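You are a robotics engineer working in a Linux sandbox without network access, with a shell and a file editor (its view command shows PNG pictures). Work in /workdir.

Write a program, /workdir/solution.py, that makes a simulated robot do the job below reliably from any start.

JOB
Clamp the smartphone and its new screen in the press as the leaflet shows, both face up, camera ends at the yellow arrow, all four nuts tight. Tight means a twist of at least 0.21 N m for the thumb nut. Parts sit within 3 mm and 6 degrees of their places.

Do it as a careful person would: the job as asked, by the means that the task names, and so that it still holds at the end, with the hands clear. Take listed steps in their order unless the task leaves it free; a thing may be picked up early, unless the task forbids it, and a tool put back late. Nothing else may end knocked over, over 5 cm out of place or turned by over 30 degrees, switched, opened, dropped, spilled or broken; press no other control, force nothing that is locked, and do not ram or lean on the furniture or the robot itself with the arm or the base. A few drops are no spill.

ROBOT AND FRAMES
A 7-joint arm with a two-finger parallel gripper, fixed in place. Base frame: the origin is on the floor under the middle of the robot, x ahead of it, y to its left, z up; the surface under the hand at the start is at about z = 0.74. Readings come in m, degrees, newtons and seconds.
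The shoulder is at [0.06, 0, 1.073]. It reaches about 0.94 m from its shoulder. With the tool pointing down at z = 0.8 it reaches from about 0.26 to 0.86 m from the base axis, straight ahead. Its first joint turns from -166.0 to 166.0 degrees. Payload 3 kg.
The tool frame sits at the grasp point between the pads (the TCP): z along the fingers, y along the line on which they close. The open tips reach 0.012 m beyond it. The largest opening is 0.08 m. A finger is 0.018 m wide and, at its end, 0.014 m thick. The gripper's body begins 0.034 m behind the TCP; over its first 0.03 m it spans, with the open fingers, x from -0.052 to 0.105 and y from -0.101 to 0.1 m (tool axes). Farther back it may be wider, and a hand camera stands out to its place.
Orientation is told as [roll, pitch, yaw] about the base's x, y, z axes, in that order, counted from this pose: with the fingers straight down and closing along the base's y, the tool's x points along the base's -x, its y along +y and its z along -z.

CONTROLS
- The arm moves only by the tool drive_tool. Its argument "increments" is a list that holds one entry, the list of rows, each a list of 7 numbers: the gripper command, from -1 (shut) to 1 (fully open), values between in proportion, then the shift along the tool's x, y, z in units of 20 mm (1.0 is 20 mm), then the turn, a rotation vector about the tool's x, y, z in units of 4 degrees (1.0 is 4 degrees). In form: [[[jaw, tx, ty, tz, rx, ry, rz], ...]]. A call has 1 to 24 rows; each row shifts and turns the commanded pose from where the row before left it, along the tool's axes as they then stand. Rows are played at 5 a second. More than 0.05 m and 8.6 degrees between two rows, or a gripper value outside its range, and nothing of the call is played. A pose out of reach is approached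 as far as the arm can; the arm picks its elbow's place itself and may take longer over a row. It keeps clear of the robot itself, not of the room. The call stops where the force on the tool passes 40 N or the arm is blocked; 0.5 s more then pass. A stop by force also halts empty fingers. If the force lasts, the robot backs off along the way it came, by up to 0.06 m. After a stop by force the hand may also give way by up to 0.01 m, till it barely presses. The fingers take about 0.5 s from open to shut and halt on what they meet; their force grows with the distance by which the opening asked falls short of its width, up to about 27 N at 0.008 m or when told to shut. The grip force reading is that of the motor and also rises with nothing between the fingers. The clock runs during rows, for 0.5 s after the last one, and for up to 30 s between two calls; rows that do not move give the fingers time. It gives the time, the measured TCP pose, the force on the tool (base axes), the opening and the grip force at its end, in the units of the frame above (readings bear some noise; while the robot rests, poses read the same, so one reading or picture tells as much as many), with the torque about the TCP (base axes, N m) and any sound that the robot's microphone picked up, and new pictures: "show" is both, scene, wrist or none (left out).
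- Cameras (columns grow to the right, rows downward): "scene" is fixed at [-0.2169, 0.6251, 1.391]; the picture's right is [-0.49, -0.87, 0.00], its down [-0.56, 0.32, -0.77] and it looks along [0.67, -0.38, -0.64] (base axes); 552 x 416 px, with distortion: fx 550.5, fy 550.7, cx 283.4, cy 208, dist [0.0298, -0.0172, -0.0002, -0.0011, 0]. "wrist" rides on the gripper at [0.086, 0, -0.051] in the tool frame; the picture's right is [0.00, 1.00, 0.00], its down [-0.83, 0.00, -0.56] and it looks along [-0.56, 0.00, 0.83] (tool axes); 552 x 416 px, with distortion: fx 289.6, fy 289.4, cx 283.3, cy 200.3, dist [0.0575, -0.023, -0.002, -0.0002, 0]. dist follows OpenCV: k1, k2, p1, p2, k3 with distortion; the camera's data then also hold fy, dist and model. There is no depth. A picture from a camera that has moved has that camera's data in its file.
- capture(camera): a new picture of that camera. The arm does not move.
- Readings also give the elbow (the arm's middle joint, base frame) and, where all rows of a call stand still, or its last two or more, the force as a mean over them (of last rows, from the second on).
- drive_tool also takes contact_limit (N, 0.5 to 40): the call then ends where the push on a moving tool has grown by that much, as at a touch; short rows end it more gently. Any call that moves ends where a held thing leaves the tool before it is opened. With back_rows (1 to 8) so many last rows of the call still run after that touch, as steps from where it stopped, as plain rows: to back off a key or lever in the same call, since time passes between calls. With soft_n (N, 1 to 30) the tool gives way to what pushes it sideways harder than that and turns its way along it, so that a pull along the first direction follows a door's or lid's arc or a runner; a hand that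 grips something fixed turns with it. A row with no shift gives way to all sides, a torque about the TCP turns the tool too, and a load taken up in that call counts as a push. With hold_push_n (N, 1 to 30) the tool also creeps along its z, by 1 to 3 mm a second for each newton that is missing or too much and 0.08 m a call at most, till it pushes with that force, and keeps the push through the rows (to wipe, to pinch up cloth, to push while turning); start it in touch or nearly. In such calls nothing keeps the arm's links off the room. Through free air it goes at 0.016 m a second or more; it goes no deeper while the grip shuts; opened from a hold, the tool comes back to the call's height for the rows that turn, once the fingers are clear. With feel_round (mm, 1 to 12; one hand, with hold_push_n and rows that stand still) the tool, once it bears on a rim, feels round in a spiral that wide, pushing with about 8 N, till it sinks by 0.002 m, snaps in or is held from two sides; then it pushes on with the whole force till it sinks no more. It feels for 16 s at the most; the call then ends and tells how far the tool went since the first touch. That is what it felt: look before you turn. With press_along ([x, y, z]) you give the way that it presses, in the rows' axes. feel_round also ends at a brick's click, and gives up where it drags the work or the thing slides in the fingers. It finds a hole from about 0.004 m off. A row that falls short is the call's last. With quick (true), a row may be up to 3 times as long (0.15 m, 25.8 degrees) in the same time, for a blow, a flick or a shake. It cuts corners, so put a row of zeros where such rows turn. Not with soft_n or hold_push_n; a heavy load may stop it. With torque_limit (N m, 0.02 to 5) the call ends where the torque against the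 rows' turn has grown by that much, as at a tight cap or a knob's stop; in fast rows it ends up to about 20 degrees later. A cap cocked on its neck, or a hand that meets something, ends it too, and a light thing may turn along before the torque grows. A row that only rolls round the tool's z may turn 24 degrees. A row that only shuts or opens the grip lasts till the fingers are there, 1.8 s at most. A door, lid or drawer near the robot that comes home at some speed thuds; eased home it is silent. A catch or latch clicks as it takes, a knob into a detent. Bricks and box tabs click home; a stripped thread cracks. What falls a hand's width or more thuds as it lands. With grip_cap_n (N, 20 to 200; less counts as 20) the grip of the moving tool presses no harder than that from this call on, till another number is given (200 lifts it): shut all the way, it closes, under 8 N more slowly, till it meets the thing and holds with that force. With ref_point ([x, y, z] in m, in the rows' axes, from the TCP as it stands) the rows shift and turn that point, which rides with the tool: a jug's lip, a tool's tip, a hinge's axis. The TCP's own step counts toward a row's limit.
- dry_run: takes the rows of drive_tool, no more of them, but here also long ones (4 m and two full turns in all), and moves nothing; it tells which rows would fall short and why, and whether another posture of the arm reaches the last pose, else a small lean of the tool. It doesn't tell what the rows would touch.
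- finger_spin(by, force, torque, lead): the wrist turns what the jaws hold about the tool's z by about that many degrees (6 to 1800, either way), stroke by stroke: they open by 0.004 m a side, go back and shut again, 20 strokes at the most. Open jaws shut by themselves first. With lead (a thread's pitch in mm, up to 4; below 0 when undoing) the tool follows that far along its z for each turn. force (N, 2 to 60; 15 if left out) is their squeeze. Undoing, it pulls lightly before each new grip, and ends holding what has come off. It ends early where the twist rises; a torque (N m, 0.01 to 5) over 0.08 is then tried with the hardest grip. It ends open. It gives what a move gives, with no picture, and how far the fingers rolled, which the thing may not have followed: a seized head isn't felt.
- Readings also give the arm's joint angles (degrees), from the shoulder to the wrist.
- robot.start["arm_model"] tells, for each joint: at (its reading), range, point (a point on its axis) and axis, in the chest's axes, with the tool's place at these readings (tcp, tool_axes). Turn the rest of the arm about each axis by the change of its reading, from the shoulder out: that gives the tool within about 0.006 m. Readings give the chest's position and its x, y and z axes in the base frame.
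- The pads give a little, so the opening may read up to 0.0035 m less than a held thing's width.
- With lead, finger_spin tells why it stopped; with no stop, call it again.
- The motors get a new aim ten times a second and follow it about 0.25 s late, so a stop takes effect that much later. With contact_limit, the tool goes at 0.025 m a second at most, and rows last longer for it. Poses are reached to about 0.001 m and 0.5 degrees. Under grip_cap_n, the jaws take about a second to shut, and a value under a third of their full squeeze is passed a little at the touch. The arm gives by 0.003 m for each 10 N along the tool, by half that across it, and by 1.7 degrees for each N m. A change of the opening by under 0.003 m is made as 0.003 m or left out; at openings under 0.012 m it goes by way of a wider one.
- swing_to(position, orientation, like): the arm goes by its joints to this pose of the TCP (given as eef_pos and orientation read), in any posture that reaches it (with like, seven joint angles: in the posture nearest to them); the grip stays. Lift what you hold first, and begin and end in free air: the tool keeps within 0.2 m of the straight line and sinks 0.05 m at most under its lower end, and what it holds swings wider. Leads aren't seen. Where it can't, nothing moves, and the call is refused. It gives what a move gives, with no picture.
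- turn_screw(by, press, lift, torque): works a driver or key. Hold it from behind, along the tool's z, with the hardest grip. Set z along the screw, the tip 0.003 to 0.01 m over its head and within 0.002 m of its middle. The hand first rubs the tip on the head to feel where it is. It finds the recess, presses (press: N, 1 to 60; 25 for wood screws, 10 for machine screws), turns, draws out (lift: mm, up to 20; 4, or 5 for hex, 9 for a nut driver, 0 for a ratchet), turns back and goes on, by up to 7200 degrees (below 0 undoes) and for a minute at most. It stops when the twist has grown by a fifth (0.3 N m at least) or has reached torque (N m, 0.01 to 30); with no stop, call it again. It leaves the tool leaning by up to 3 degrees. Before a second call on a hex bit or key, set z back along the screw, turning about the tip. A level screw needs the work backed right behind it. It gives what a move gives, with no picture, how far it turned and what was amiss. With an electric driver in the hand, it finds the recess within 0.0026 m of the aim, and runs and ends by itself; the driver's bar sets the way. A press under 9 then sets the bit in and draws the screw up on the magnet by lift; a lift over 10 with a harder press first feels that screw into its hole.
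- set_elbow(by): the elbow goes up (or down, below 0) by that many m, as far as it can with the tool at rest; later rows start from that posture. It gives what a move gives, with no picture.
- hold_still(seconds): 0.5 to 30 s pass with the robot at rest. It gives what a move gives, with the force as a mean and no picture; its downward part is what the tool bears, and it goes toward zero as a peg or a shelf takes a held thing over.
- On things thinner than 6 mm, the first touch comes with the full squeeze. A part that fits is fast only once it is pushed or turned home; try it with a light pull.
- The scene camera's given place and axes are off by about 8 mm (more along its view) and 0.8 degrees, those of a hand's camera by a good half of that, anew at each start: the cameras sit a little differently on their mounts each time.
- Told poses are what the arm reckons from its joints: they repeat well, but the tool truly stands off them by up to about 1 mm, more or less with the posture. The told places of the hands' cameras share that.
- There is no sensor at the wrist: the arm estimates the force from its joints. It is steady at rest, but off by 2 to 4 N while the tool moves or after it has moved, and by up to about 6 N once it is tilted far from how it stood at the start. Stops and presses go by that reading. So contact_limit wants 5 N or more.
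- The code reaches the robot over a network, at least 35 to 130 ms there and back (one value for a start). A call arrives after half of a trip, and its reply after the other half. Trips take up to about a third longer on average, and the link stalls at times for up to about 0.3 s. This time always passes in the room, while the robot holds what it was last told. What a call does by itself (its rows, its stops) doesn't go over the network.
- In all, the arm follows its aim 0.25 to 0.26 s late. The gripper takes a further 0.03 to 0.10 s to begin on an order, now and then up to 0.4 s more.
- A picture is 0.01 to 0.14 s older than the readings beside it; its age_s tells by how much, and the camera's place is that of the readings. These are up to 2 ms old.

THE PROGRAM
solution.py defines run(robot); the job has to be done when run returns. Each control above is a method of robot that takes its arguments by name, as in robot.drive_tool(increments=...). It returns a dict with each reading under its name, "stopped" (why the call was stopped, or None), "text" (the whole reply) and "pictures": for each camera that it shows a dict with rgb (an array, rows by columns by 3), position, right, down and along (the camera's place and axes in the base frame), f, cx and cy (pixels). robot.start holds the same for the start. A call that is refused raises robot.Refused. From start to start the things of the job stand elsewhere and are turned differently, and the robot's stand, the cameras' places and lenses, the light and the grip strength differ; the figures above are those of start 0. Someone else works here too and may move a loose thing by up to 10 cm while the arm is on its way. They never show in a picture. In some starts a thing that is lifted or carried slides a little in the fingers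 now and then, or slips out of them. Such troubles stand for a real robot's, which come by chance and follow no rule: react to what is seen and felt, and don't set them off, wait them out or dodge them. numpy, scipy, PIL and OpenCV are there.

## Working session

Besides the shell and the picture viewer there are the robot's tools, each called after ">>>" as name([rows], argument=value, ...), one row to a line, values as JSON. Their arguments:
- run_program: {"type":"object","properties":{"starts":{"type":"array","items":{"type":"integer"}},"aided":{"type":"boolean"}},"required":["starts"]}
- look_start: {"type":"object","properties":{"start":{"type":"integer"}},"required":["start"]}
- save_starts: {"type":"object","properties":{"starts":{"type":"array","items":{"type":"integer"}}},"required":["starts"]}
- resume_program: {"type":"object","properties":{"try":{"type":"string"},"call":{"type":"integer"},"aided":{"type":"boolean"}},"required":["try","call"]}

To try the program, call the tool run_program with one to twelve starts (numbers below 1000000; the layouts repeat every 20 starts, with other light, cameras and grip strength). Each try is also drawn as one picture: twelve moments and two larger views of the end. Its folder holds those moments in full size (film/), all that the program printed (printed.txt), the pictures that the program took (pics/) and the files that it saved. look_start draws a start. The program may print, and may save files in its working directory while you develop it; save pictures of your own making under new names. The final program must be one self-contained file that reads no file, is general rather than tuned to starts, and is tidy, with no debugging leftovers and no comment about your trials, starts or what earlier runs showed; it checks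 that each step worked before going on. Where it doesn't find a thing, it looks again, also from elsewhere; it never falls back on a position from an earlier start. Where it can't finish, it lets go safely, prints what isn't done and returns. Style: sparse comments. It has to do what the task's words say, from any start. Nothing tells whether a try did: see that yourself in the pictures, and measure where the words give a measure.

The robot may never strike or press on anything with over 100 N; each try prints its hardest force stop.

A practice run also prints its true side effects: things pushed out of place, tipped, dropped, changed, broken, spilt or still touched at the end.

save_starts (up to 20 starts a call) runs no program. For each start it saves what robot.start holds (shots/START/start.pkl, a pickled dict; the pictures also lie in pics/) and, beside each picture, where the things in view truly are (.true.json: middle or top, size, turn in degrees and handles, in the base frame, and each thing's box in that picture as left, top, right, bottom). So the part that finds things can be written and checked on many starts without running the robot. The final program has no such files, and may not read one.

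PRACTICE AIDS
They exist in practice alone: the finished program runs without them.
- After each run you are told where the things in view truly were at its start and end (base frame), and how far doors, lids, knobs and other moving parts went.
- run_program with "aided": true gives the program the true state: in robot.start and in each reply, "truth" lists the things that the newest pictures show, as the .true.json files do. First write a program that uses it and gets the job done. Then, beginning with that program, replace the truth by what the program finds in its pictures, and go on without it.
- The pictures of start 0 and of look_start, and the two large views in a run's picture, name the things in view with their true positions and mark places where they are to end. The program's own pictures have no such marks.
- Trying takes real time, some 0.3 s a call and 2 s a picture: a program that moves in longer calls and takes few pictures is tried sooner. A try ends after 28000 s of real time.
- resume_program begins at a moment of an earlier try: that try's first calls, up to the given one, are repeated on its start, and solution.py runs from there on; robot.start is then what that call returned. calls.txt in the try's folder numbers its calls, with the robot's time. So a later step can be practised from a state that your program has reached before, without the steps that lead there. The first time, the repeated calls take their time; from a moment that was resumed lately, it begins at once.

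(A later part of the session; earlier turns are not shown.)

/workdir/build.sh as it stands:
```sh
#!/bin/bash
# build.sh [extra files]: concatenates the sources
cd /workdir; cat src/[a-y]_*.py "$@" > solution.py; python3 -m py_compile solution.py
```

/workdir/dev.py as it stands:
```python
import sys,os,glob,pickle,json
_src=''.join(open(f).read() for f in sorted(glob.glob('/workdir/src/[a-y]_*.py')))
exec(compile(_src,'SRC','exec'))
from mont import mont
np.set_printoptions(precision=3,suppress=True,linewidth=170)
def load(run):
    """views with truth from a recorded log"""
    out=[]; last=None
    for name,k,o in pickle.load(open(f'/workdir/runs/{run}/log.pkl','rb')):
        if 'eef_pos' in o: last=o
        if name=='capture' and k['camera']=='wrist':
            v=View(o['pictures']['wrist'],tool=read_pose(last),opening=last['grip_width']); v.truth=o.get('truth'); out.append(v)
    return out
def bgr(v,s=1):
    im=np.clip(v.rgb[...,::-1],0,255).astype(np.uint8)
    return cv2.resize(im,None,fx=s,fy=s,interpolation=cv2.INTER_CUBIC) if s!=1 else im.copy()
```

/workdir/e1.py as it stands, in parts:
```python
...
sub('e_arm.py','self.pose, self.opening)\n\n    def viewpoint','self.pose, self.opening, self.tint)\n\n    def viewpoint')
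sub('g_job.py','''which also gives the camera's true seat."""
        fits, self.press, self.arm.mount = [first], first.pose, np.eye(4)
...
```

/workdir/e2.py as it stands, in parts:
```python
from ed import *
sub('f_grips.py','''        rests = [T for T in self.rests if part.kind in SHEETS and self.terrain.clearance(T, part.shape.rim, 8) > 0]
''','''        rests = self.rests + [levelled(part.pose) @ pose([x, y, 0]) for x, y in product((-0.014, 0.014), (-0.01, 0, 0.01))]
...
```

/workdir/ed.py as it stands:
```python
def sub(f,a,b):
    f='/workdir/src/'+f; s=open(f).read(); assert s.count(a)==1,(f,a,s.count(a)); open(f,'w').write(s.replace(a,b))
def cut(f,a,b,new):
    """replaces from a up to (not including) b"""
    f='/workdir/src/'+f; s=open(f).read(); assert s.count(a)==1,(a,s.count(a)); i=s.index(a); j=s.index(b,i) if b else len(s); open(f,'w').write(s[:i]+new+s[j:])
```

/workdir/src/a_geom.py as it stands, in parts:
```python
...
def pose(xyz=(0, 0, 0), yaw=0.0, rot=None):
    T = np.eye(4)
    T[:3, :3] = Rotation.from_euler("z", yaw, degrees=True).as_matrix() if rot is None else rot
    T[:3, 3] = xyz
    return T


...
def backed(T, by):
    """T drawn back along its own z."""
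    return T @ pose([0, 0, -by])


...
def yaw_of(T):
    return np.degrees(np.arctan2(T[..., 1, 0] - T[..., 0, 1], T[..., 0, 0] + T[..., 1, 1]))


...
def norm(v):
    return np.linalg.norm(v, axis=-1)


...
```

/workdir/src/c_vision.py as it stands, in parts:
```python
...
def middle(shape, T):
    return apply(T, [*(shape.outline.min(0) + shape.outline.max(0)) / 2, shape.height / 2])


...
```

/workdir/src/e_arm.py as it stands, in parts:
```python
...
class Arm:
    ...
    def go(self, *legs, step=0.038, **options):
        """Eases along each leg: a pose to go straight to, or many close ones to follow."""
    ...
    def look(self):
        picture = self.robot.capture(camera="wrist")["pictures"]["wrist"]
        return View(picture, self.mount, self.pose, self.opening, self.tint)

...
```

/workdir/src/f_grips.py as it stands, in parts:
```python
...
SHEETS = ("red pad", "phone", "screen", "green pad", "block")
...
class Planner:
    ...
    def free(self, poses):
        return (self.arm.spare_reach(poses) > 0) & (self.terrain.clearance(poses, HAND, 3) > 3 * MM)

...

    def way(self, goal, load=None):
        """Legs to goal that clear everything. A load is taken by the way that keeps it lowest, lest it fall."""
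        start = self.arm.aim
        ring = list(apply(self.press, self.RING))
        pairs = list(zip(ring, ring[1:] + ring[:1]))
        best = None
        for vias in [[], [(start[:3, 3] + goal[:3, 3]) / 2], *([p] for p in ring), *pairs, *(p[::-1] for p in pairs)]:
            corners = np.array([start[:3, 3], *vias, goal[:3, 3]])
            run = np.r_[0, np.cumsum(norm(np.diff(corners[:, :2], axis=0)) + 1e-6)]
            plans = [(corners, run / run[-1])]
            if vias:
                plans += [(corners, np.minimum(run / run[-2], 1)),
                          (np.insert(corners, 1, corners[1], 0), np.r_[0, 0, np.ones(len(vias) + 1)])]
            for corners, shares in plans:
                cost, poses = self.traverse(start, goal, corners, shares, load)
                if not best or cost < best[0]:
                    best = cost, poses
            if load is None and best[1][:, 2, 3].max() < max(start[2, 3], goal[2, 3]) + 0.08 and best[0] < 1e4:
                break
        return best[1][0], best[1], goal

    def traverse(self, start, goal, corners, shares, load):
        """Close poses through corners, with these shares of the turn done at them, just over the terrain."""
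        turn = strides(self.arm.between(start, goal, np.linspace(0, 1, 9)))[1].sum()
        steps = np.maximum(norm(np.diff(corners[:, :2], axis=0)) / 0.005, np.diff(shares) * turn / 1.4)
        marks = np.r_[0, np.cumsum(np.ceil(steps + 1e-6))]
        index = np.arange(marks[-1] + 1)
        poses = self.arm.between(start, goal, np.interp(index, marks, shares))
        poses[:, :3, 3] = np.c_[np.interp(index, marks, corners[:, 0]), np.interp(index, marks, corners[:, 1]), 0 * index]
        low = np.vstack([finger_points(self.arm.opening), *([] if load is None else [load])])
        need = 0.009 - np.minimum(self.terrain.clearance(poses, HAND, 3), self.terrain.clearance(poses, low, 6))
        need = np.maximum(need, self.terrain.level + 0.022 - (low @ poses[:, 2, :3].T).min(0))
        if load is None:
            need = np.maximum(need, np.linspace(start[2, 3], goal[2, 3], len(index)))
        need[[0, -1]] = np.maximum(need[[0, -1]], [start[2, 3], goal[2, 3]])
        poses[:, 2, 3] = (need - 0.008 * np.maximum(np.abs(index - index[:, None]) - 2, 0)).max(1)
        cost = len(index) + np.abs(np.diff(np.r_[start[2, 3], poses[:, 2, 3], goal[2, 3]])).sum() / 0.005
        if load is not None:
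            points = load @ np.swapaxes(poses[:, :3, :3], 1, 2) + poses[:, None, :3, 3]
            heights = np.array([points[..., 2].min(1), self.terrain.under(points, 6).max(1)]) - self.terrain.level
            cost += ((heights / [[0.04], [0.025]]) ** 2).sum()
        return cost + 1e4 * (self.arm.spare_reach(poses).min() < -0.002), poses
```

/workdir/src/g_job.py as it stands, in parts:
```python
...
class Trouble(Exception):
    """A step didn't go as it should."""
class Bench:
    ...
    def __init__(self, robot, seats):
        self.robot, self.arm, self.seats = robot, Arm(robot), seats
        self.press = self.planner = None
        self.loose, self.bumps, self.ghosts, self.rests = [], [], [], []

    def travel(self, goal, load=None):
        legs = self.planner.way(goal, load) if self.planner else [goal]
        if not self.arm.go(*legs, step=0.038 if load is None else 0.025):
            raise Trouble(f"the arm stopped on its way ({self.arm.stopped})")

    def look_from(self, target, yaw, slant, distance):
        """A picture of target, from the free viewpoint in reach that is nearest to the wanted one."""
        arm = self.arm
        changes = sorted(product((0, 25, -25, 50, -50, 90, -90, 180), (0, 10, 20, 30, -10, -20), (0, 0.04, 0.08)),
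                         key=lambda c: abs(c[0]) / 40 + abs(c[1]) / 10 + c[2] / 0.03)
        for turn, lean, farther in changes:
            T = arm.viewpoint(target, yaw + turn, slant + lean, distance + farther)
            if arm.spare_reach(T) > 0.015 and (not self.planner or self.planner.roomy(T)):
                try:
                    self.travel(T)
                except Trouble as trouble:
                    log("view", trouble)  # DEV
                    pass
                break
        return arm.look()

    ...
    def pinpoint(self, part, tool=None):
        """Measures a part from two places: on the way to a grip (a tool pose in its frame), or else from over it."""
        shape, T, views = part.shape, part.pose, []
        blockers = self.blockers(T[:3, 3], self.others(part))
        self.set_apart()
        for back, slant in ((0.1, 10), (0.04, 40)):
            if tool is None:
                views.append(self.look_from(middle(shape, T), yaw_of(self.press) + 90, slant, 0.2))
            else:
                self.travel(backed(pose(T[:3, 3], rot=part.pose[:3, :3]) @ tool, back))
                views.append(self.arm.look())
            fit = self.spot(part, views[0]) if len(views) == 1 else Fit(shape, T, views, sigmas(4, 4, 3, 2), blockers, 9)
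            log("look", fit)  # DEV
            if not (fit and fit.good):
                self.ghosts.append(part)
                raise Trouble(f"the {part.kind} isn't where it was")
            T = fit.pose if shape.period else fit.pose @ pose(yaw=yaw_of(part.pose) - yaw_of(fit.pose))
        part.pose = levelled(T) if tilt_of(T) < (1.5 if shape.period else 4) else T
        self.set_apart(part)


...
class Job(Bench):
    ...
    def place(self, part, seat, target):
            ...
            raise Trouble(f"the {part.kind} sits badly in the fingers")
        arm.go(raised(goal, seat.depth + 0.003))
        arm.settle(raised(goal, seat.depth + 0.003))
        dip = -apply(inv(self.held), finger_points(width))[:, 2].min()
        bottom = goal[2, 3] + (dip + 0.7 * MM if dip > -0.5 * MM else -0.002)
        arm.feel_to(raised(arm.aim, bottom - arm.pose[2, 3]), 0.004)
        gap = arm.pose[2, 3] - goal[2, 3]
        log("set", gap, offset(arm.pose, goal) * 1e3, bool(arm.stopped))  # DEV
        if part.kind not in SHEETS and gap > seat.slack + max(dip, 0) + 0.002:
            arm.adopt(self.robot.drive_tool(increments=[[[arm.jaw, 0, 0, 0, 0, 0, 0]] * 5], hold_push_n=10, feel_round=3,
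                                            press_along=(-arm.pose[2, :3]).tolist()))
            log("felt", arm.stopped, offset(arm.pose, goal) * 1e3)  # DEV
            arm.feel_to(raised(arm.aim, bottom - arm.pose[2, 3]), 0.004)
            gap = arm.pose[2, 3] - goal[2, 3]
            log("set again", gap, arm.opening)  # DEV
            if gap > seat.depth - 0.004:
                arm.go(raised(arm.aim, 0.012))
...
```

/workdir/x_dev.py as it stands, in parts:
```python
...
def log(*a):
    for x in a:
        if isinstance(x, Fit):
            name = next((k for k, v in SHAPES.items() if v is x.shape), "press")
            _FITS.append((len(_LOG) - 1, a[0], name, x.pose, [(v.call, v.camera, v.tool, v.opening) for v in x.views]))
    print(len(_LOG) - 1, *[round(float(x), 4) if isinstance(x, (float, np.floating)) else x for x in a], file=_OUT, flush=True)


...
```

>>> run_program(starts=[58,49,59,55], aided=true)

```text
start 58: the program ran to its end; ended at 615 s after 416 calls; force stops 0; side effects: none; picture: runs/024_start58/film.png
truly, at the start (base frame, m): end fence middle [0.467, 0.276, 0.75], turned 48.0 degrees; end fence middle [0.553, 0.235, 0.75], turned -81.0 degrees; red silicone pad middle [0.529, 0.67, 0.753], turned -43.0 degrees; open smartphone middle [0.468, 0.605, 0.754], turned -43.0 degrees; new screen middle [0.407, 0.54, 0.752], turned -43.0 degrees; green foam pad middle [0.837, 0.342, 0.753], turned -45.0 degrees; pressure block middle [0.774, 0.279, 0.755], turned -45.0 degrees; clamp bar middle [0.459, 0.362, 0.745], turned 39.0 degrees; clamp bar middle [0.55, 0.377, 0.745], turned -119.0 degrees; washer middle [0.305, 0.523, 0.752], turned -43.0 degrees; washer middle [0.336, 0.494, 0.752], turned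 -43.0 degrees; washer middle [0.366, 0.466, 0.752], turned -43.0 degrees; washer middle [0.397, 0.437, 0.752], turned -43.0 degrees; thumb nut middle [0.701, 0.265, 0.751], turned 152.0 degrees; thumb nut middle [0.827, 0.197, 0.747], turned -7.0 degrees; thumb nut middle [0.639, 0.192, 0.751], turned -45.0 degrees
truly, at the end (base frame, m): end fence middle [0.577, 0.508, 0.766], turned 135.0 degrees; end fence middle [0.671, 0.414, 0.766], turned -45.0 degrees; red silicone pad middle [0.624, 0.461, 0.758], turned -45.0 degrees; open smartphone middle [0.624, 0.461, 0.763], turned -45.0 degrees; new screen middle [0.624, 0.462, 0.768], turned -45.0 degrees; green foam pad middle [0.624, 0.461, 0.771], turned -45.0 degrees; pressure block middle [0.624, 0.46, 0.777], turned -45.0 degrees; clamp bar middle [0.597, 0.488, 0.786], turned -44.0 degrees; clamp bar middle [0.65, 0.435, 0.786], turned 135.0 degrees; washer middle [0.562, 0.453, 0.792], turned -71.0 degrees; washer middle [0.686, 0.469, 0.792], turned -74.0 degrees; washer middle [0.615, 0.399, 0.792], turned -75.0 degrees; washer middle [0.633, 0.523, 0.792], turned -43.0 degrees; thumb nut middle [0.686, 0.47, 0.806], turned 152.0 degrees; thumb nut middle [0.615, 0.399, 0.806], turned 53.0 degrees; thumb nut middle [0.561, 0.453, 0.806], turned -15.0 degrees
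Done: the press is assembled, and the nuts take 0 N m.
troubles: []
calls 417 real 560 robot 614.5

start 49: the program ran to its end; ended at 589 s after 414 calls; force stops 0; side effects: none; picture: runs/024_start49/film.png
truly, at the start (base frame, m): end fence middle [0.587, -0.004, 0.75], turned 82.0 degrees; end fence middle [0.557, -0.195, 0.75], turned -67.0 degrees; red silicone pad middle [0.805, 0.127, 0.753], turned -90.0 degrees; open smartphone middle [0.716, 0.128, 0.754], turned -90.0 degrees; new screen middle [0.627, 0.128, 0.752], turned -90.0 degrees; green foam pad middle [0.783, -0.35, 0.753], turned -90.0 degrees; pressure block middle [0.694, -0.35, 0.755], turned -90.0 degrees; clamp bar middle [0.479, 0.004, 0.745], turned 4.0 degrees; clamp bar middle [0.542, -0.09, 0.745], turned 91.0 degrees; washer middle [0.545, 0.192, 0.752], turned -90.0 degrees; washer middle [0.545, 0.15, 0.752], turned -90.0 degrees; washer middle [0.545, 0.108, 0.752], turned -90.0 degrees; washer middle [0.545, 0.066, 0.752], turned -90.0 degrees; thumb nut middle [0.588, -0.333, 0.751], turned 73.0 degrees; thumb nut middle [0.605, -0.384, 0.751], turned -90.0 degrees; thumb nut middle [0.487, -0.305, 0.75], turned 133.0 degrees
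truly, at the end (base frame, m): end fence middle [0.717, -0.049, 0.766], turned 90.0 degrees; end fence middle [0.717, -0.182, 0.766], turned -90.0 degrees; red silicone pad middle [0.717, -0.115, 0.758], turned -90.0 degrees; open smartphone middle [0.716, -0.115, 0.763], turned -90.0 degrees; new screen middle [0.717, -0.116, 0.768], turned -90.0 degrees; green foam pad middle [0.717, -0.116, 0.771], turned -90.0 degrees; pressure block middle [0.717, -0.116, 0.777], turned -90.0 degrees; clamp bar middle [0.717, -0.153, 0.786], turned -90.0 degrees; clamp bar middle [0.717, -0.078, 0.786], turned 90.0 degrees; washer middle [0.666, -0.077, 0.792], turned -120.0 degrees; washer middle [0.766, -0.153, 0.792], turned -120.0 degrees; washer middle [0.767, -0.077, 0.792], turned -120.0 degrees; washer middle [0.666, -0.153, 0.792], turned -123.0 degrees; thumb nut middle [0.767, -0.077, 0.806], turned 102.0 degrees; thumb nut middle [0.667, -0.077, 0.806], turned -60.0 degrees; thumb nut middle [0.667, -0.153, 0.806], turned 165.0 degrees
Done: the press is assembled, and the nuts take 0 N m.
troubles: [['294', 'the arm stopped on its way (stopped in row 7: th']]
calls 415 real 540 robot 589.0

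start 59: the program ran to its end; ended at 698 s after 324 calls; force stops 0; side effects: none; picture: runs/024_start59/film.png
truly, at the start (base frame, m): end fence middle [0.133, 0.637, 0.75], turned 45.0 degrees; end fence middle [0.42, 0.339, 0.75], turned -138.0 degrees; red silicone pad middle [0.422, 0.717, 0.753], turned -45.0 degrees; open smartphone middle [0.359, 0.654, 0.754], turned -45.0 degrees; new screen middle [0.296, 0.591, 0.752], turned -45.0 degrees; green foam pad middle [0.786, 0.41, 0.753], turned -43.0 degrees; pressure block middle [0.726, 0.344, 0.755], turned -43.0 degrees; clamp bar middle [0.463, 0.395, 0.745], turned 54.0 degrees; clamp bar middle [0.466, 0.483, 0.745], turned -151.0 degrees; washer middle [0.194, 0.577, 0.752], turned -45.0 degrees; washer middle [0.223, 0.548, 0.752], turned -45.0 degrees; washer middle [0.253, 0.518, 0.752], turned -45.0 degrees; washer middle [0.283, 0.488, 0.752], turned -45.0 degrees; thumb nut middle [0.522, 0.407, 0.747], turned -132.0 degrees; thumb nut middle [0.666, 0.267, 0.751], turned -25.0 degrees; thumb nut middle [0.562, 0.345, 0.747], turned -64.0 degrees
truly, at the end (base frame, m): end fence middle [0.6, 0.485, 0.766], turned -45.0 degrees; end fence middle [0.506, 0.579, 0.766], turned 135.0 degrees; red silicone pad middle [0.553, 0.531, 0.758], turned -45.0 degrees; open smartphone middle [0.553, 0.532, 0.763], turned -45.0 degrees; new screen middle [0.552, 0.532, 0.768], turned -45.0 degrees; green foam pad middle [0.715, 0.402, 0.759], turned -40.0 degrees; pressure block middle [0.726, 0.344, 0.755], turned -43.0 degrees; clamp bar middle [0.463, 0.395, 0.745], turned 54.0 degrees; clamp bar middle [0.466, 0.483, 0.745], turned -151.0 degrees; thumb nut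 middle [0.522, 0.407, 0.747], turned -132.0 degrees; thumb nut middle [0.666, 0.267, 0.751], turned -25.0 degrees; thumb nut middle [0.562, 0.345, 0.747], turned -64.0 degrees; thumb nut middle [0.527, 0.2, 0.747], turned -22.0 degrees; leaflet middle [0.726, 0.705, 0.873], turned -42.0 degrees; parts mat middle [0.333, 0.627, 0.745], turned -45.0 degrees; parts mat middle [0.701, 0.317, 0.745], turned -43.0 degrees
Not done: green pad, block, bar, bar, washer, washer, washer, washer, nut, nut, nut, nut, tightening the nuts. Reason: the arm stopped on its way (None).
troubles: [['43', "the fence doesn't go on"], ['89', 'the arm stopped on its way (stopped in row 5: the'], ['178', 'the arm stopped on its way (stopped in row 5: th'], ['200', 'the arm stopped on its way (stopped in row 8: th'], ['213', 'the arm stopped on its way (None)'], ['224', 'the arm stopped on its way (None)'], ['235', 'the arm stopped on its way (None)'], ['246', 'the arm stopped on its way (None)']]
calls 325 real 642 robot 698.3

start 55: the program ran to its end; ended at 628 s after 405 calls; force stops 0; side effects: none; picture: runs/024_start55/film.png
truly, at the start (base frame, m): end fence middle [0.169, 0.566, 0.75], turned 128.0 degrees; end fence middle [0.383, 0.258, 0.75], turned 35.0 degrees; red silicone pad middle [0.417, 0.574, 0.753], turned -46.0 degrees; open smartphone middle [0.353, 0.512, 0.754], turned -46.0 degrees; new screen middle [0.289, 0.451, 0.752], turned -46.0 degrees; green foam pad middle [0.761, 0.286, 0.753], turned -42.0 degrees; pressure block middle [0.702, 0.22, 0.755], turned -42.0 degrees; clamp bar middle [0.657, 0.429, 0.745], turned -128.0 degrees; clamp bar middle [0.481, 0.2, 0.745], turned 112.0 degrees; washer middle [0.186, 0.439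, 0.752], turned -46.0 degrees; washer middle [0.215, 0.409, 0.752], turned -46.0 degrees; washer middle [0.244, 0.379, 0.752], turned -46.0 degrees; washer middle [0.274, 0.349, 0.752], turned -46.0 degrees; thumb nut middle [0.633, 0.153, 0.751], turned 59.0 degrees; thumb nut middle [0.757, 0.101, 0.747], turned -45.0 degrees; thumb nut middle [0.639, 0.043, 0.751], turned 117.0 degrees
truly, at the end (base frame, m): end fence middle [0.505, 0.437, 0.766], turned 135.0 degrees; end fence middle [0.6, 0.343, 0.766], turned -45.0 degrees; red silicone pad middle [0.553, 0.39, 0.758], turned -45.0 degrees; open smartphone middle [0.553, 0.391, 0.763], turned -45.0 degrees; new screen middle [0.553, 0.389, 0.768], turned -45.0 degrees; green foam pad middle [0.553, 0.39, 0.771], turned -45.0 degrees; pressure block middle [0.553, 0.39, 0.777], turned -45.0 degrees; clamp bar middle [0.58, 0.363, 0.786], turned 135.0 degrees; clamp bar middle [0.525, 0.417, 0.786], turned 136.0 degrees; washer middle [0.561, 0.453, 0.792], turned -64.0 degrees; washer middle [0.491, 0.382, 0.792], turned -78.0 degrees; washer middle [0.614, 0.399, 0.792], turned -75.0 degrees; thumb nut middle [0.491, 0.382, 0.806], turned 89.0 degrees; thumb nut middle [0.544, 0.328, 0.806], turned -15.0 degrees; thumb nut middle [0.615, 0.399, 0.806], turned 147.0 degrees; thumb nut middle [0.561, 0.453, 0.806], turned 141.0 degrees
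Done: the press is assembled, and the nuts take 0 N m.
troubles: [['285', 'the arm stopped on its way (None)']]
calls 406 real 640 robot 627.7
```

```bash
cd /workdir && grep -v found runs/024_start59/dev.txt | cut -c1-230 | sed -n '6,200p'
```

```text
23 look <[416.3 335.3 739.7] yaw 42.2 tilt 0.1 sup 0.95 shown 1.00 paint 1.00>
25 look <[416.4 335.4 739.6] yaw 42.2 tilt 0.5 sup 0.92 shown 1.00 paint 1.00>
25 == fence [  0.5  31.   15.    0.    0.    0.   17.  -72.    0.    0. ]
31 down None [-0.52  0.03  0.18 -1.17  1.29  0.15]
32 shut 0.0186 23.0 [-0.52  0.03  0.18 -1.17  1.29  0.15]
33 held <[416.2 336.1 739.5] yaw 42.2 tilt 0.9 sup 0.76 shown 0.68 paint 1.00> 0.0186 [-0.69 -0.29  0.1  15.42 -6.    0.61]
35 held <[501.9 581.9 781.1] yaw -45.2 tilt 0.3 sup 0.82 shown 0.68 paint 1.00> 0.0186 [ 0.28 -0.22  0.12  2.8   2.37  2.62]
35 press <[552.3 531.6 755.5] yaw -44.9 tilt 0.0 sup 0.81 shown 0.38 paint 1.00> [ 0.2  -0.83  0.37 -0.17 -0.15 -1.05]
39 set 0.0148 [-1.45  2.28 14.84 -0.29 -2.93  6.11] True
40 felt None [ -5.55  -0.42  15.14   3.32  -6.67 -28.8 ]
42 set again 0.015 0.008
43 TROUBLE the fence doesn't go on
57 seated <[501.3 583.  755.6] yaw -45.1 tilt 0.4 sup 0.96 shown 1.00 paint 1.00> [ 0.19 -0.19  0.47 -6.26 -0.07 -4.37]
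59 look <[136.6 641.1 739.2] yaw -134.6 tilt 0.3 sup 0.95 shown 1.00 paint 1.00>
61 look <[136.6 641.  739.3] yaw -134.6 tilt 0.5 sup 0.91 shown 1.00 paint 1.00>
61 == fence [ 0.2 31.  15.   0.   0.   0.  17.  72.   0.   0. ]
65 down None [-0.28  0.29  0.08  1.22  1.25  2.94]
66 shut 0.0186 23.0 [-0.28  0.29  0.08  1.22  1.25  2.94]
67 held <[136.3 640.6 739.2] yaw -134.3 tilt 0.5 sup 0.76 shown 0.69 paint 1.00> 0.0186 [ 0.11  0.53  0.08 -9.08 -2.51 -4.15]
70 held <[603.4 481.7 780.8] yaw 135.5 tilt 0.4 sup 0.76 shown 0.69 paint 1.00> 0.0186 [ 0.09  0.1  -0.16 -6.28 -2.11  1.46]
70 press <[552.2 532.  755.2] yaw -45.0 tilt 0.1 sup 0.71 shown 0.27 paint 1.00> [ 0.13 -0.36  0.15  0.92  1.43 -1.75]
76 set 0.0003 [0.57 0.48 0.26 5.77 3.72 6.47] True
79 seated <[603.8 481.3 755.4] yaw 135.4 tilt 0.4 sup 0.93 shown 1.00 paint 1.00> [ 0.72 -0.24  0.29  3.18  6.08  4.25]
81 look <[421.7 716.6 749.8] yaw -45.0 tilt 0.1 sup 0.95 shown 1.00 paint 1.00>
83 look <[421.5 716.8 750. ] yaw -45.0 tilt 0.1 sup 0.89 shown 1.00 paint 1.00>
83 == red pad [ 1.4 71.   5.   2.   0.  -0.4 10.   0.   0.   0. ]
86 down None [-0.22 -0.08 -1.03  1.24 -3.7  -0.55]
87 shut 0.0582 23.5 [-0.42 -0.28 -0.73  1.22 -3.71 -9.28]
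88 held <[421.1 716.1 750.5] yaw -45.1 tilt 0.3 sup 0.97 shown 0.68 paint 1.00> 0.0582 [ 0.2   0.73 -0.55 -4.69 -0.12  1.67]
89 TROUBLE the arm stopped on its way (stopped in row 5: the held thing left the tool; the commanded pose is now the measured one)
103 look <[421.1 716.2 749.9] yaw -45.5 tilt 0.2 sup 0.99 shown 1.00 paint 1.00>
105 look <[420.9 716.2 749.9] yaw -45.5 tilt 0.1 sup 0.97 shown 1.00 paint 1.00>
105 == red pad [ 1.1 71.   5.   5.   1.   0.  11.   0.   0.   0. ]
111 down None [ 0.03 -0.43 -0.3   4.93 -0.04 -3.75]
112 shut 0.0582 23.5 [ 0.13 -0.43 -0.2   4.93 -0.04 -3.75]
113 held <[420.9 716.1 750.2] yaw -45.5 tilt 0.1 sup 0.87 shown 0.85 paint 1.00> 0.0582 [-0.01  0.13 -0.23  0.56 -2.09 -0.36]
115 held <[551.5 532.2 790.3] yaw -44.9 tilt 0.4 sup 0.94 shown 0.85 paint 1.00> 0.0582 [-0.02  0.05  0.41 -3.76 -2.47 -0.32]
115 press <[552.4 531.7 754.9] yaw -44.9 tilt 0.2 sup 0.66 shown 0.18 paint 0.00> [ 0.31 -0.72 -0.17  2.33  2.01 -0.43]
121 set 0.0033 [ 0.61 -0.27  3.33  3.6  -1.5   0.46] False
124 seated <[550.9 533.3 754.5] yaw -45.0 tilt 1.5 sup 0.90 shown 1.00 paint 1.00> [ -1.23   0.88  -0.58 -17.59 -18.74  -1.51]
126 look <[358.6 653.9 750.2] yaw -45.0 tilt 0.2 sup 0.97 shown 1.00 paint 1.00>
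128 look <[358.8 653.7 750.2] yaw -44.9 tilt 0.4 sup 0.93 shown 1.00 paint 1.00>
128 == phone [ 0.1 71.   7.   0.   0.   0.  12.   0.   0.   4. ]
130 down None [-1.03 -0.32  0.23  2.47 -0.   -2.73]
131 shut 0.0586 23.1 [-0.83 -0.12  0.63 -4.94  0.   -2.74]
132 held <[358.7 653.5 750.2] yaw -44.9 tilt 0.5 sup 0.86 shown 0.86 paint 0.95> 0.0586 [ 0.07  0.21  0.01 -8.61 -2.33 -0.43]
134 held <[551.3 532.4 791.1] yaw -44.8 tilt 0.2 sup 0.87 shown 0.86 paint 0.95> 0.0586 [ 0.13  0.6  -0.14 -0.75 -1.96  0.02]
134 press <[552.1 532.1 754.9] yaw -44.9 tilt 0.1 sup 0.61 shown 0.21 paint 0.00> [-0.04 -0.29 -0.16  1.4   2.07 -0.45]
140 set 0.0011 [ 0.63 -0.32  1.05 -1.28 -3.53  3.33] False
143 seated <[552.4 532.4 759.2] yaw -44.9 tilt 0.4 sup 0.96 shown 1.00 paint 1.00> [ 0.32  0.05  0.13 -1.91  5.88 -0.33]
145 look <[296.  590.6 750.5] yaw -45.0 tilt 0.1 sup 0.92 shown 1.00 paint 1.00>
147 look <[296.1 590.6 750.7] yaw -45.0 tilt 0.2 sup 0.90 shown 1.00 paint 1.00>
147 == screen [ 0.1 71.   4.   0.   0.   0.  10.   0.   0.  11. ]
150 down None [-0.16 -0.22  0.22 -2.47  2.46  2.87]
151 shut 0.058 23.7 [-0.16 -0.22  0.12 -2.46  2.47 -5.85]
152 held <[295.8 590.6 750.8] yaw -45.2 tilt 0.3 sup 0.84 shown 0.93 paint 1.00> 0.058 [-0.18  0.18 -0.11 -4.5  -2.12  4.1 ]
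154 held <[551.8 532.  791. ] yaw -45.1 tilt 0.1 sup 0.83 shown 0.93 paint 1.00> 0.058 [ 0.02  0.23  0.05  0.21 -1.5   0.14]
154 press <[551.7 532.7 755. ] yaw -44.9 tilt 0.1 sup 0.61 shown 0.19 paint 0.00> [-0.42  0.27 -0.13  0.95  1.43 -0.49]
160 set 0.0029 [ 0.41  0.02  2.87 -2.66  2.93 -1.68] False
163 seated <[552.  532.6 766.8] yaw -45.0 tilt 0.1 sup 0.91 shown 1.00 paint 1.00> [-0.06  0.24  0.67  1.47 -0.53 -1.42]
165 look <[786.  410.4 749.3] yaw -42.5 tilt 0.2 sup 0.99 shown 0.69 paint 1.00>
167 look <[786.  410.3 749.6] yaw -42.5 tilt 0.3 sup 0.98 shown 0.69 paint 1.00>
167 == green pad [  15.5   71.     2.1   15.5  -51.1   -0.8   11.4 -222.6  -50.4   -4.9]
174 down stopped in row 1: the force on the tool  [-0.64 -0.01 -0.24 -0.96  2.43 -4.99]
176 shut 0.058 23.2 [-0.24 -0.11 -0.14  0.25  1.26  4.18]
177 held <[786.5 409.8 750. ] yaw -42.1 tilt 0.1 sup 0.99 shown 0.56 paint 1.00> 0.058 [ 0.8   0.02 -0.18 -0.09 -0.73 -7.22]
178 TROUBLE the arm stopped on its way (stopped in row 5: the held thing left the tool; the commanded pose is now the measured one)
192 look <[783.3 410.1 749. ] yaw -41.3 tilt 0.3 sup 0.99 shown 0.70 paint 1.00>
194 look <[783.3 410.1 749.4] yaw -41.3 tilt 0.3 sup 0.98 shown 0.69 paint 1.00>
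194 == green pad [  10.1   71.     3.8   20.1  -52.1   -0.4   10.4 -222.6  -50.4   -4.9]
197 down None [-0.77 -0.16 -0.08  0.67  1.44  4.69]
198 shut 0.0582 22.7 [ 0.33  0.04 -0.18 -0.49  0.14  6.43]
199 held <[783.5 410.1 749.9] yaw -41.4 tilt 0.6 sup 0.99 shown 0.57 paint 1.00> 0.0582 [ 0.34 -0.1  -0.47  8.13 -3.4   6.05]
200 TROUBLE the arm stopped on its way (stopped in row 8: the held thing left the tool; the commanded pose is now the measured one)
213 TROUBLE the arm stopped on its way (None)
224 TROUBLE the arm stopped on its way (None)
235 TROUBLE the arm stopped on its way (None)
246 TROUBLE the arm stopped on its way (None)
257 TROUBLE the arm stopped on its way (None)
268 TROUBLE the arm stopped on its way (None)
279 TROUBLE the arm stopped on its way (None)
290 TROUBLE the arm stopped on its way (None)
301 TROUBLE the arm stopped on its way (None)
312 TROUBLE the arm stopped on its way (None)
```

```bash
cd /workdir && for s in 58 49 55; do echo "--- $s"; grep -E "TROUBLE|shove|room|view|==.*(pad|block)|slid|felt" runs/024_start$s/dev.txt | cut -c1-230; done; cat t8.py
```

```text
--- 58
66 == red pad [ 9.8 71.   2.2  6.   6.  -1.3 10.6  0.   0.   0. ]
131 == green pad None
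131 shove [235.2  102.35  11.29 235.17  89.35  11.29] 40.0
144 == green pad [  20.9   71.     1.    25.3  -47.1   -0.8   11.8 -212.2   -9.    -5. ]
173 == green pad [ 0.1 71.   5.   0.   0.   0.  11.   0.   0.  13. ]
192 == block [ 0.1 71.   8.   0.   0.   0.  12.   0.   0.  17. ]
372 felt stopped in row 5: it sank and bears again, or is held from two sides; the commanded pose is now the measured one [-1.55 -0.11  6.65 -3.58  0.32  3.17]
--- 49
67 == red pad [   4.3   71.     5.     5.    37.     0.    11.    76.  -160.   -16. ]
92 == red pad [ 3.7 71.   2.8  0.   0.   0.  13.2  0.   0.   0. ]
147 == green pad [ 1.1 71.   5.   5.  -1.   0.  11.   0.   0.  13. ]
166 == block [ 0.1 71.   8.   0.   0.   0.  12.   0.   0.  17. ]
294 TROUBLE the arm stopped on its way (stopped in row 7: the held thing left the tool; the commanded pose is now the measured one)
367 felt stopped in row 5: it sank and bears again, or is held from two sides; the commanded pose is now the measured one [-1.93  0.11  7.61 -0.4  -1.72 -8.82]
405 slid <[ 665.5 -153.9  822.6] yaw -60.1 tilt 0.6 sup 0.96 shown 0.75 paint 1.00> [ 1.52  0.13  3.7  -1.07 21.01  0.  ]
--- 55
67 == red pad [ 0.1 71.   5.   0.   0.   0.  11.   0.   0.   0. ]
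126 == green pad [10.1 71.   2.   6.   0.  -1.3 10.8  0.   0.  13. ]
144 == block [ 0.1 71.   8.   0.   0.   0.  12.   0.   0.  17. ]
189 shove [ 46.86 101.44   5.62 -82.27  86.42   5.62] 0.0
236 felt stopped in row 5: it sank and bears again, or is held from two sides; the commanded pose is now the measured one [  0.5    1.74   2.81  -0.69 -21.51  -8.89]
251 slid <[614.7 399.  825.7] yaw -74.5 tilt 0.7 sup 0.69 shown 0.73 paint 1.00> [ 0.18  0.08 -0.08  7.11 12.13  0.2 ]
272 slid <[559.6 451.4 826.7] yaw -75.0 tilt 2.7 sup 0.60 shown 0.73 paint 1.00> [  1.75  -0.21  -0.92 -23.52  40.97   1.93]
280 felt None [ -0.28  -0.1    1.87  -2.22  18.31 -24.66]
285 TROUBLE the arm stopped on its way (None)
334 felt stopped in row 5: it sank and bears again, or is held from two sides; the commanded pose is now the measured one [-0.67 -0.69  7.18  0.65 -0.2  -2.56]
# print the rows of a call as absolute poses in the press frame
from dev import *
run,i=sys.argv[1],int(sys.argv[2])
L,F=pickle.load(open(f'runs/{run}/log.pkl','rb'))
P=[f[3] for f in F if f[2]=='press'][3]
T=read_pose([o for n,k,o in L[:i] if 'eef_pos' in o][-1])
n,k,o=L[i]
for r in k['increments'][0]:
    T=T@pose(np.array(r[1:4])*.02,rot=spin(np.radians(np.array(r[4:])*4)))
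    print((apply(inv(P),T[:3,3])*1e3).round(),round(tool_yaw(T)),round(tilt_of(T)))
print(o['text'][:900]); print('end',apply(inv(P),read_pose(o)[:3,3])*1e3,tool_yaw(read_pose(o)))
```

```bash
cd /workdir && python3 t8.py 024_start59 213; python3 t8.py 024_start55 285; sed -n '212,215p' runs/024_start59/calls.txt | cut -c1-300; grep -E "^2(1|2)[0-9] found green" runs/024_start59/dev.txt;  grep -A3 -B8 "^285 " runs/024_start55/dev.txt | cut -c1-200
```

```text
[  1. -17. 158.] 45 14
[  1. -17. 158.] 45 14
[  8. -15. 157.] 49 14
[ 19. -11. 153.] 56 13
[ 31.  -7. 149.] 63 12
[ 42.  -3. 146.] 70 11
[ 54.   1. 142.] 77 10
[ 65.   5. 138.] 84 10
[ 77.   9. 134.] 91 9
[ 86.  12. 131.] 96 9
[ 97.  16. 127.] 103 9
[109.  20. 123.] 110 9
[120.  24. 119.] 117 9
[132.  28. 116.] 124 10
[143.  32. 112.] 131 10
[155.  36. 108.] 138 11
[159.  37. 106.] 140 12
[159.  37. 106.] 140 12
[159.  37. 105.] 140 12
time: 397.2
eef_pos: [0.6823, 0.4495, 0.8656]
orientation: [10.7, 0.1, 134.8]
wrist_force: [0.1, 0.6, -0.1]
torque: [0.06, 0.08, 0.14]
grip_width: 0.071
grasp_force: 0.1
joint angles: [34.1, 73.8, 7.7, 28.0, -8.9, 89.0, -96.9]
elbow: [0.3242, 0.1921, 1.0821]
out of reach, approached as far as the arm can: row 16 (row 16: the arm is stretched; short by 0.006 m and 3.0 degrees)
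joints allow a turn about the tool's z of: [220.0, -110.0]
chest position: [-0.0, 0.0, 1.0729]
chest axes: [[1.0, -0.0001, 0.0], [0.0001, 1.0, 0.0], [0.0, 0.0, 1.0]]
end [151.022  33.088 110.422] 134.79063525351867
[-38.  50. 124.] 44 2
[-38.  50. 124.] 44 2
[-46.  32. 123.] 45 2
[-61.   0. 121.] 47 2
[-74. -27. 118.] 48 2
[-89. -58. 116.] 50 1
[-104.  -90.  113.] 52 1
[-119. -121.  110.] 54 1
[-133. -153.  107.] 56 1
[-146. -180.  105.] 57 1
[-161. -212.  102.] 59 1
[-167. -225.  101.] 60 1
[-167. -225.  101.] 60 1
[-167. -225.  100.] 60 1
time: 461.2
eef_pos: [0.2752, 0.3494, 0.8538]
orientation: [-0.5, -0.3, 60.3]
wrist_force: [0.3, 1.2, 1.2]
torque: [0.1, 0.04, 0.08]
grip_width: 0.0402
grasp_force: 0.1
joint angles: [30.4, 3.4, 27.1, 154.6, -5.6, 22.1, 2.4]
elbow: [0.1201, 0.079, 1.3839]
joints allow a turn about the tool's z of: [110.0, -210.0]
chest position: [0.0, 0.0, 1.0732]
chest axes: [[1.0, 0.0, 0.0], [0.0, 1.0, 0.0], [0.0, 0.0, 1.0]]
end [-166.584 -225.273   99.074] 60.298690991763245
212 389.0 s capture
213 397.2 s drive_tool
214 402.0 s drive_tool
215 402.0 s capture
212 found green pad <[713.9 401.6 754.9] yaw -39.6 tilt 19.4 sup 0.96 shown 1.00 paint 1.00>
223 found green pad <[713.9 401.2 755.4] yaw -39.5 tilt 19.5 sup 0.95 shown 1.00 paint 1.00>
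269 held <[185.  439.  751.5] yaw -44.9 tilt 1.3 sup 0.94 shown 0.73 paint 1.00> 0.0166 [ -0.61   0.8   -0.01 -20.76  -9.84   0.01]
272 held <[560.7 452.5 825.6] yaw -74.8 tilt 1.3 sup 0.57 shown 0.73 paint 1.00> 0.0166 [  0.2   -0.21   0.14 -12.95  17.73  -0.53]
272 slid <[559.6 451.4 826.7] yaw -75.0 tilt 2.7 sup 0.60 shown 0.73 paint 1.00> [  1.75  -0.21  -0.92 -23.52  40.97   1.93]
272 press <[552.7 390.3 755.3] yaw -44.9 tilt 0.0 sup 0.82 shown 0.42 paint 1.00> [ 0.1  -0.02  0.05 -0.38  0.02  0.34]
279 set 0.0201 [ 0.52  0.4  20.07 -6.03 -5.16 -7.24] True
280 felt None [ -0.28  -0.1    1.87  -2.22  18.31 -24.66]
281 set again 0.0024 0.0163
284 seated <[560.4 452.3 791.1] yaw -44.9 tilt 0.3 sup 0.75 shown 0.69 paint 1.00> [-0.57 -0.24  0.9  -0.87 -4.56 -0.01]
285 TROUBLE the arm stopped on its way (None)
295 found washer <[274.  349.5 752.1] yaw -44.9 tilt 2.3 sup 0.91 shown 1.00 paint 1.00>
295 found nut <[757.1 101.9 740.5] yaw -44.9 tilt 0.7 sup 0.91 shown 1.00 paint 1.00>
295 found nut <[684.2  74.9 742.2] yaw -44.6 tilt 18.0 sup 0.79 shown 1.00 paint 1.00>
```

```bash
cd /workdir && cat > e3.py <<'E'
from ed import *
sub('g_job.py','''            if tool is None:
                views.append(self.look_from(middle(shape, T), yaw_of(self.press) + 90, slant, 0.2))
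            else:
                self.travel(backed(pose(T[:3, 3], rot=part.pose[:3, :3]) @ tool, back))
                views.append(self.arm.look())
''','''            near = None if tool is None else backed(pose(T[:3, 3], rot=part.pose[:3, :3]) @ tool, back)
            if near is not None and self.planner.free(near):
                self.travel(near)
                views.append(self.arm.look())
            else:
                views.append(self.look_from(middle(shape, T), yaw_of(self.press) + 90, slant, 0.2))
''')
sub('g_job.py','''        legs = self.planner.way(goal, load) if self.planner else [goal]
        if not self.arm.go(*legs, step=0.038 if load is None else 0.025):
            raise Trouble(f"the arm stopped on its way ({self.arm.stopped})")
''','''        arm = self.arm
        if norm(arm.aim[:3, 3] - arm.pose[:3, 3]) > 0.002:
            arm.aim = arm.pose.copy()
        legs = self.planner.way(goal, load, self.headroom) if self.planner else [goal]
        if not arm.go(*legs, step=0.038 if load is None else 0.025):
            self.headroom += 0.015 * ("force" in (arm.stopped or ""))
            raise Trouble(f"the arm stopped on its way ({arm.stopped or 'out of reach'})")
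''')
sub('g_job.py','''        self.press = self.planner = None
''','''        self.press = self.planner = None
        self.headroom = 0.009
''')
sub('f_grips.py','def way(self, goal, load=None):','def way(self, goal, load, headroom):')
sub('f_grips.py','self.traverse(start, goal, corners, shares, load)','self.traverse(start, goal, corners, shares, load, headroom)')
sub('f_grips.py','def traverse(self, start, goal, corners, shares, load):','def traverse(self, start, goal, corners, shares, load, headroom):')
sub('f_grips.py','need = 0.009 - np.minimum','need = headroom - np.minimum')
sub('g_job.py','''        if part.kind not in SHEETS and gap >''','''        if arm.opening > width - 0.005 and part.kind not in SHEETS and gap >''')
E
python3 e3.py && ./build.sh x_dev.py; python3 - <<'E'
import pickle
for r in ('016_start43','021_start54'):
    L,F=pickle.load(open(f'/workdir/runs/{r}/log.pkl','rb'))
    print({(o.get('stopped') or '')[15:110] for n,k,o in L})
E
```

```text
{'', '3: the force on the tool changed by as much as was asked; the commanded pose now lies on the ro', '4: the arm was blocked (forearm on something outside); the commanded pose is now the measured o', '1: the arm was blocked; the commanded pose is now the measured one', '7: the force on the tool changed by as much as was asked; the commanded pose now lies on the ro', '5: it sank and bears again, or is held from two sides; the commanded pose is now the measured o', '6: the held thing left the tool; the commanded pose is now the measured one', '6: the force on the tool changed by as much as was asked; the commanded pose now lies on the ro', '24: the force on the tool passed its limit at 40 N (the readings are from after the stop); the ', '4: the force on the tool changed by as much as was asked; the commanded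 pose now lies on the ro', '1: the force on the tool changed by as much as was asked; the commanded pose now lies on the ro'}
{'', '3: the force on the tool changed by as much as was asked; the commanded pose now lies on the ro', '5: the force on the tool changed by as much as was asked; the commanded pose now lies on the ro', '16: the held thing left the tool; the commanded pose is now the measured one', '1: the force on the tool passed its limit at 67 N (the readings are from after the stop); the c', '7: the force on the tool changed by as much as was asked; the commanded pose now lies on the ro', '9: the held thing left the tool; the commanded pose is now the measured one', '6: the force on the tool changed by as much as was asked; the commanded pose now lies on the ro', '5: it sank and bears again, or is held from two sides; the commanded pose is now the measured o', '4: the force on the tool changed by as much as was asked; the commanded pose now lies on the ro'}
```

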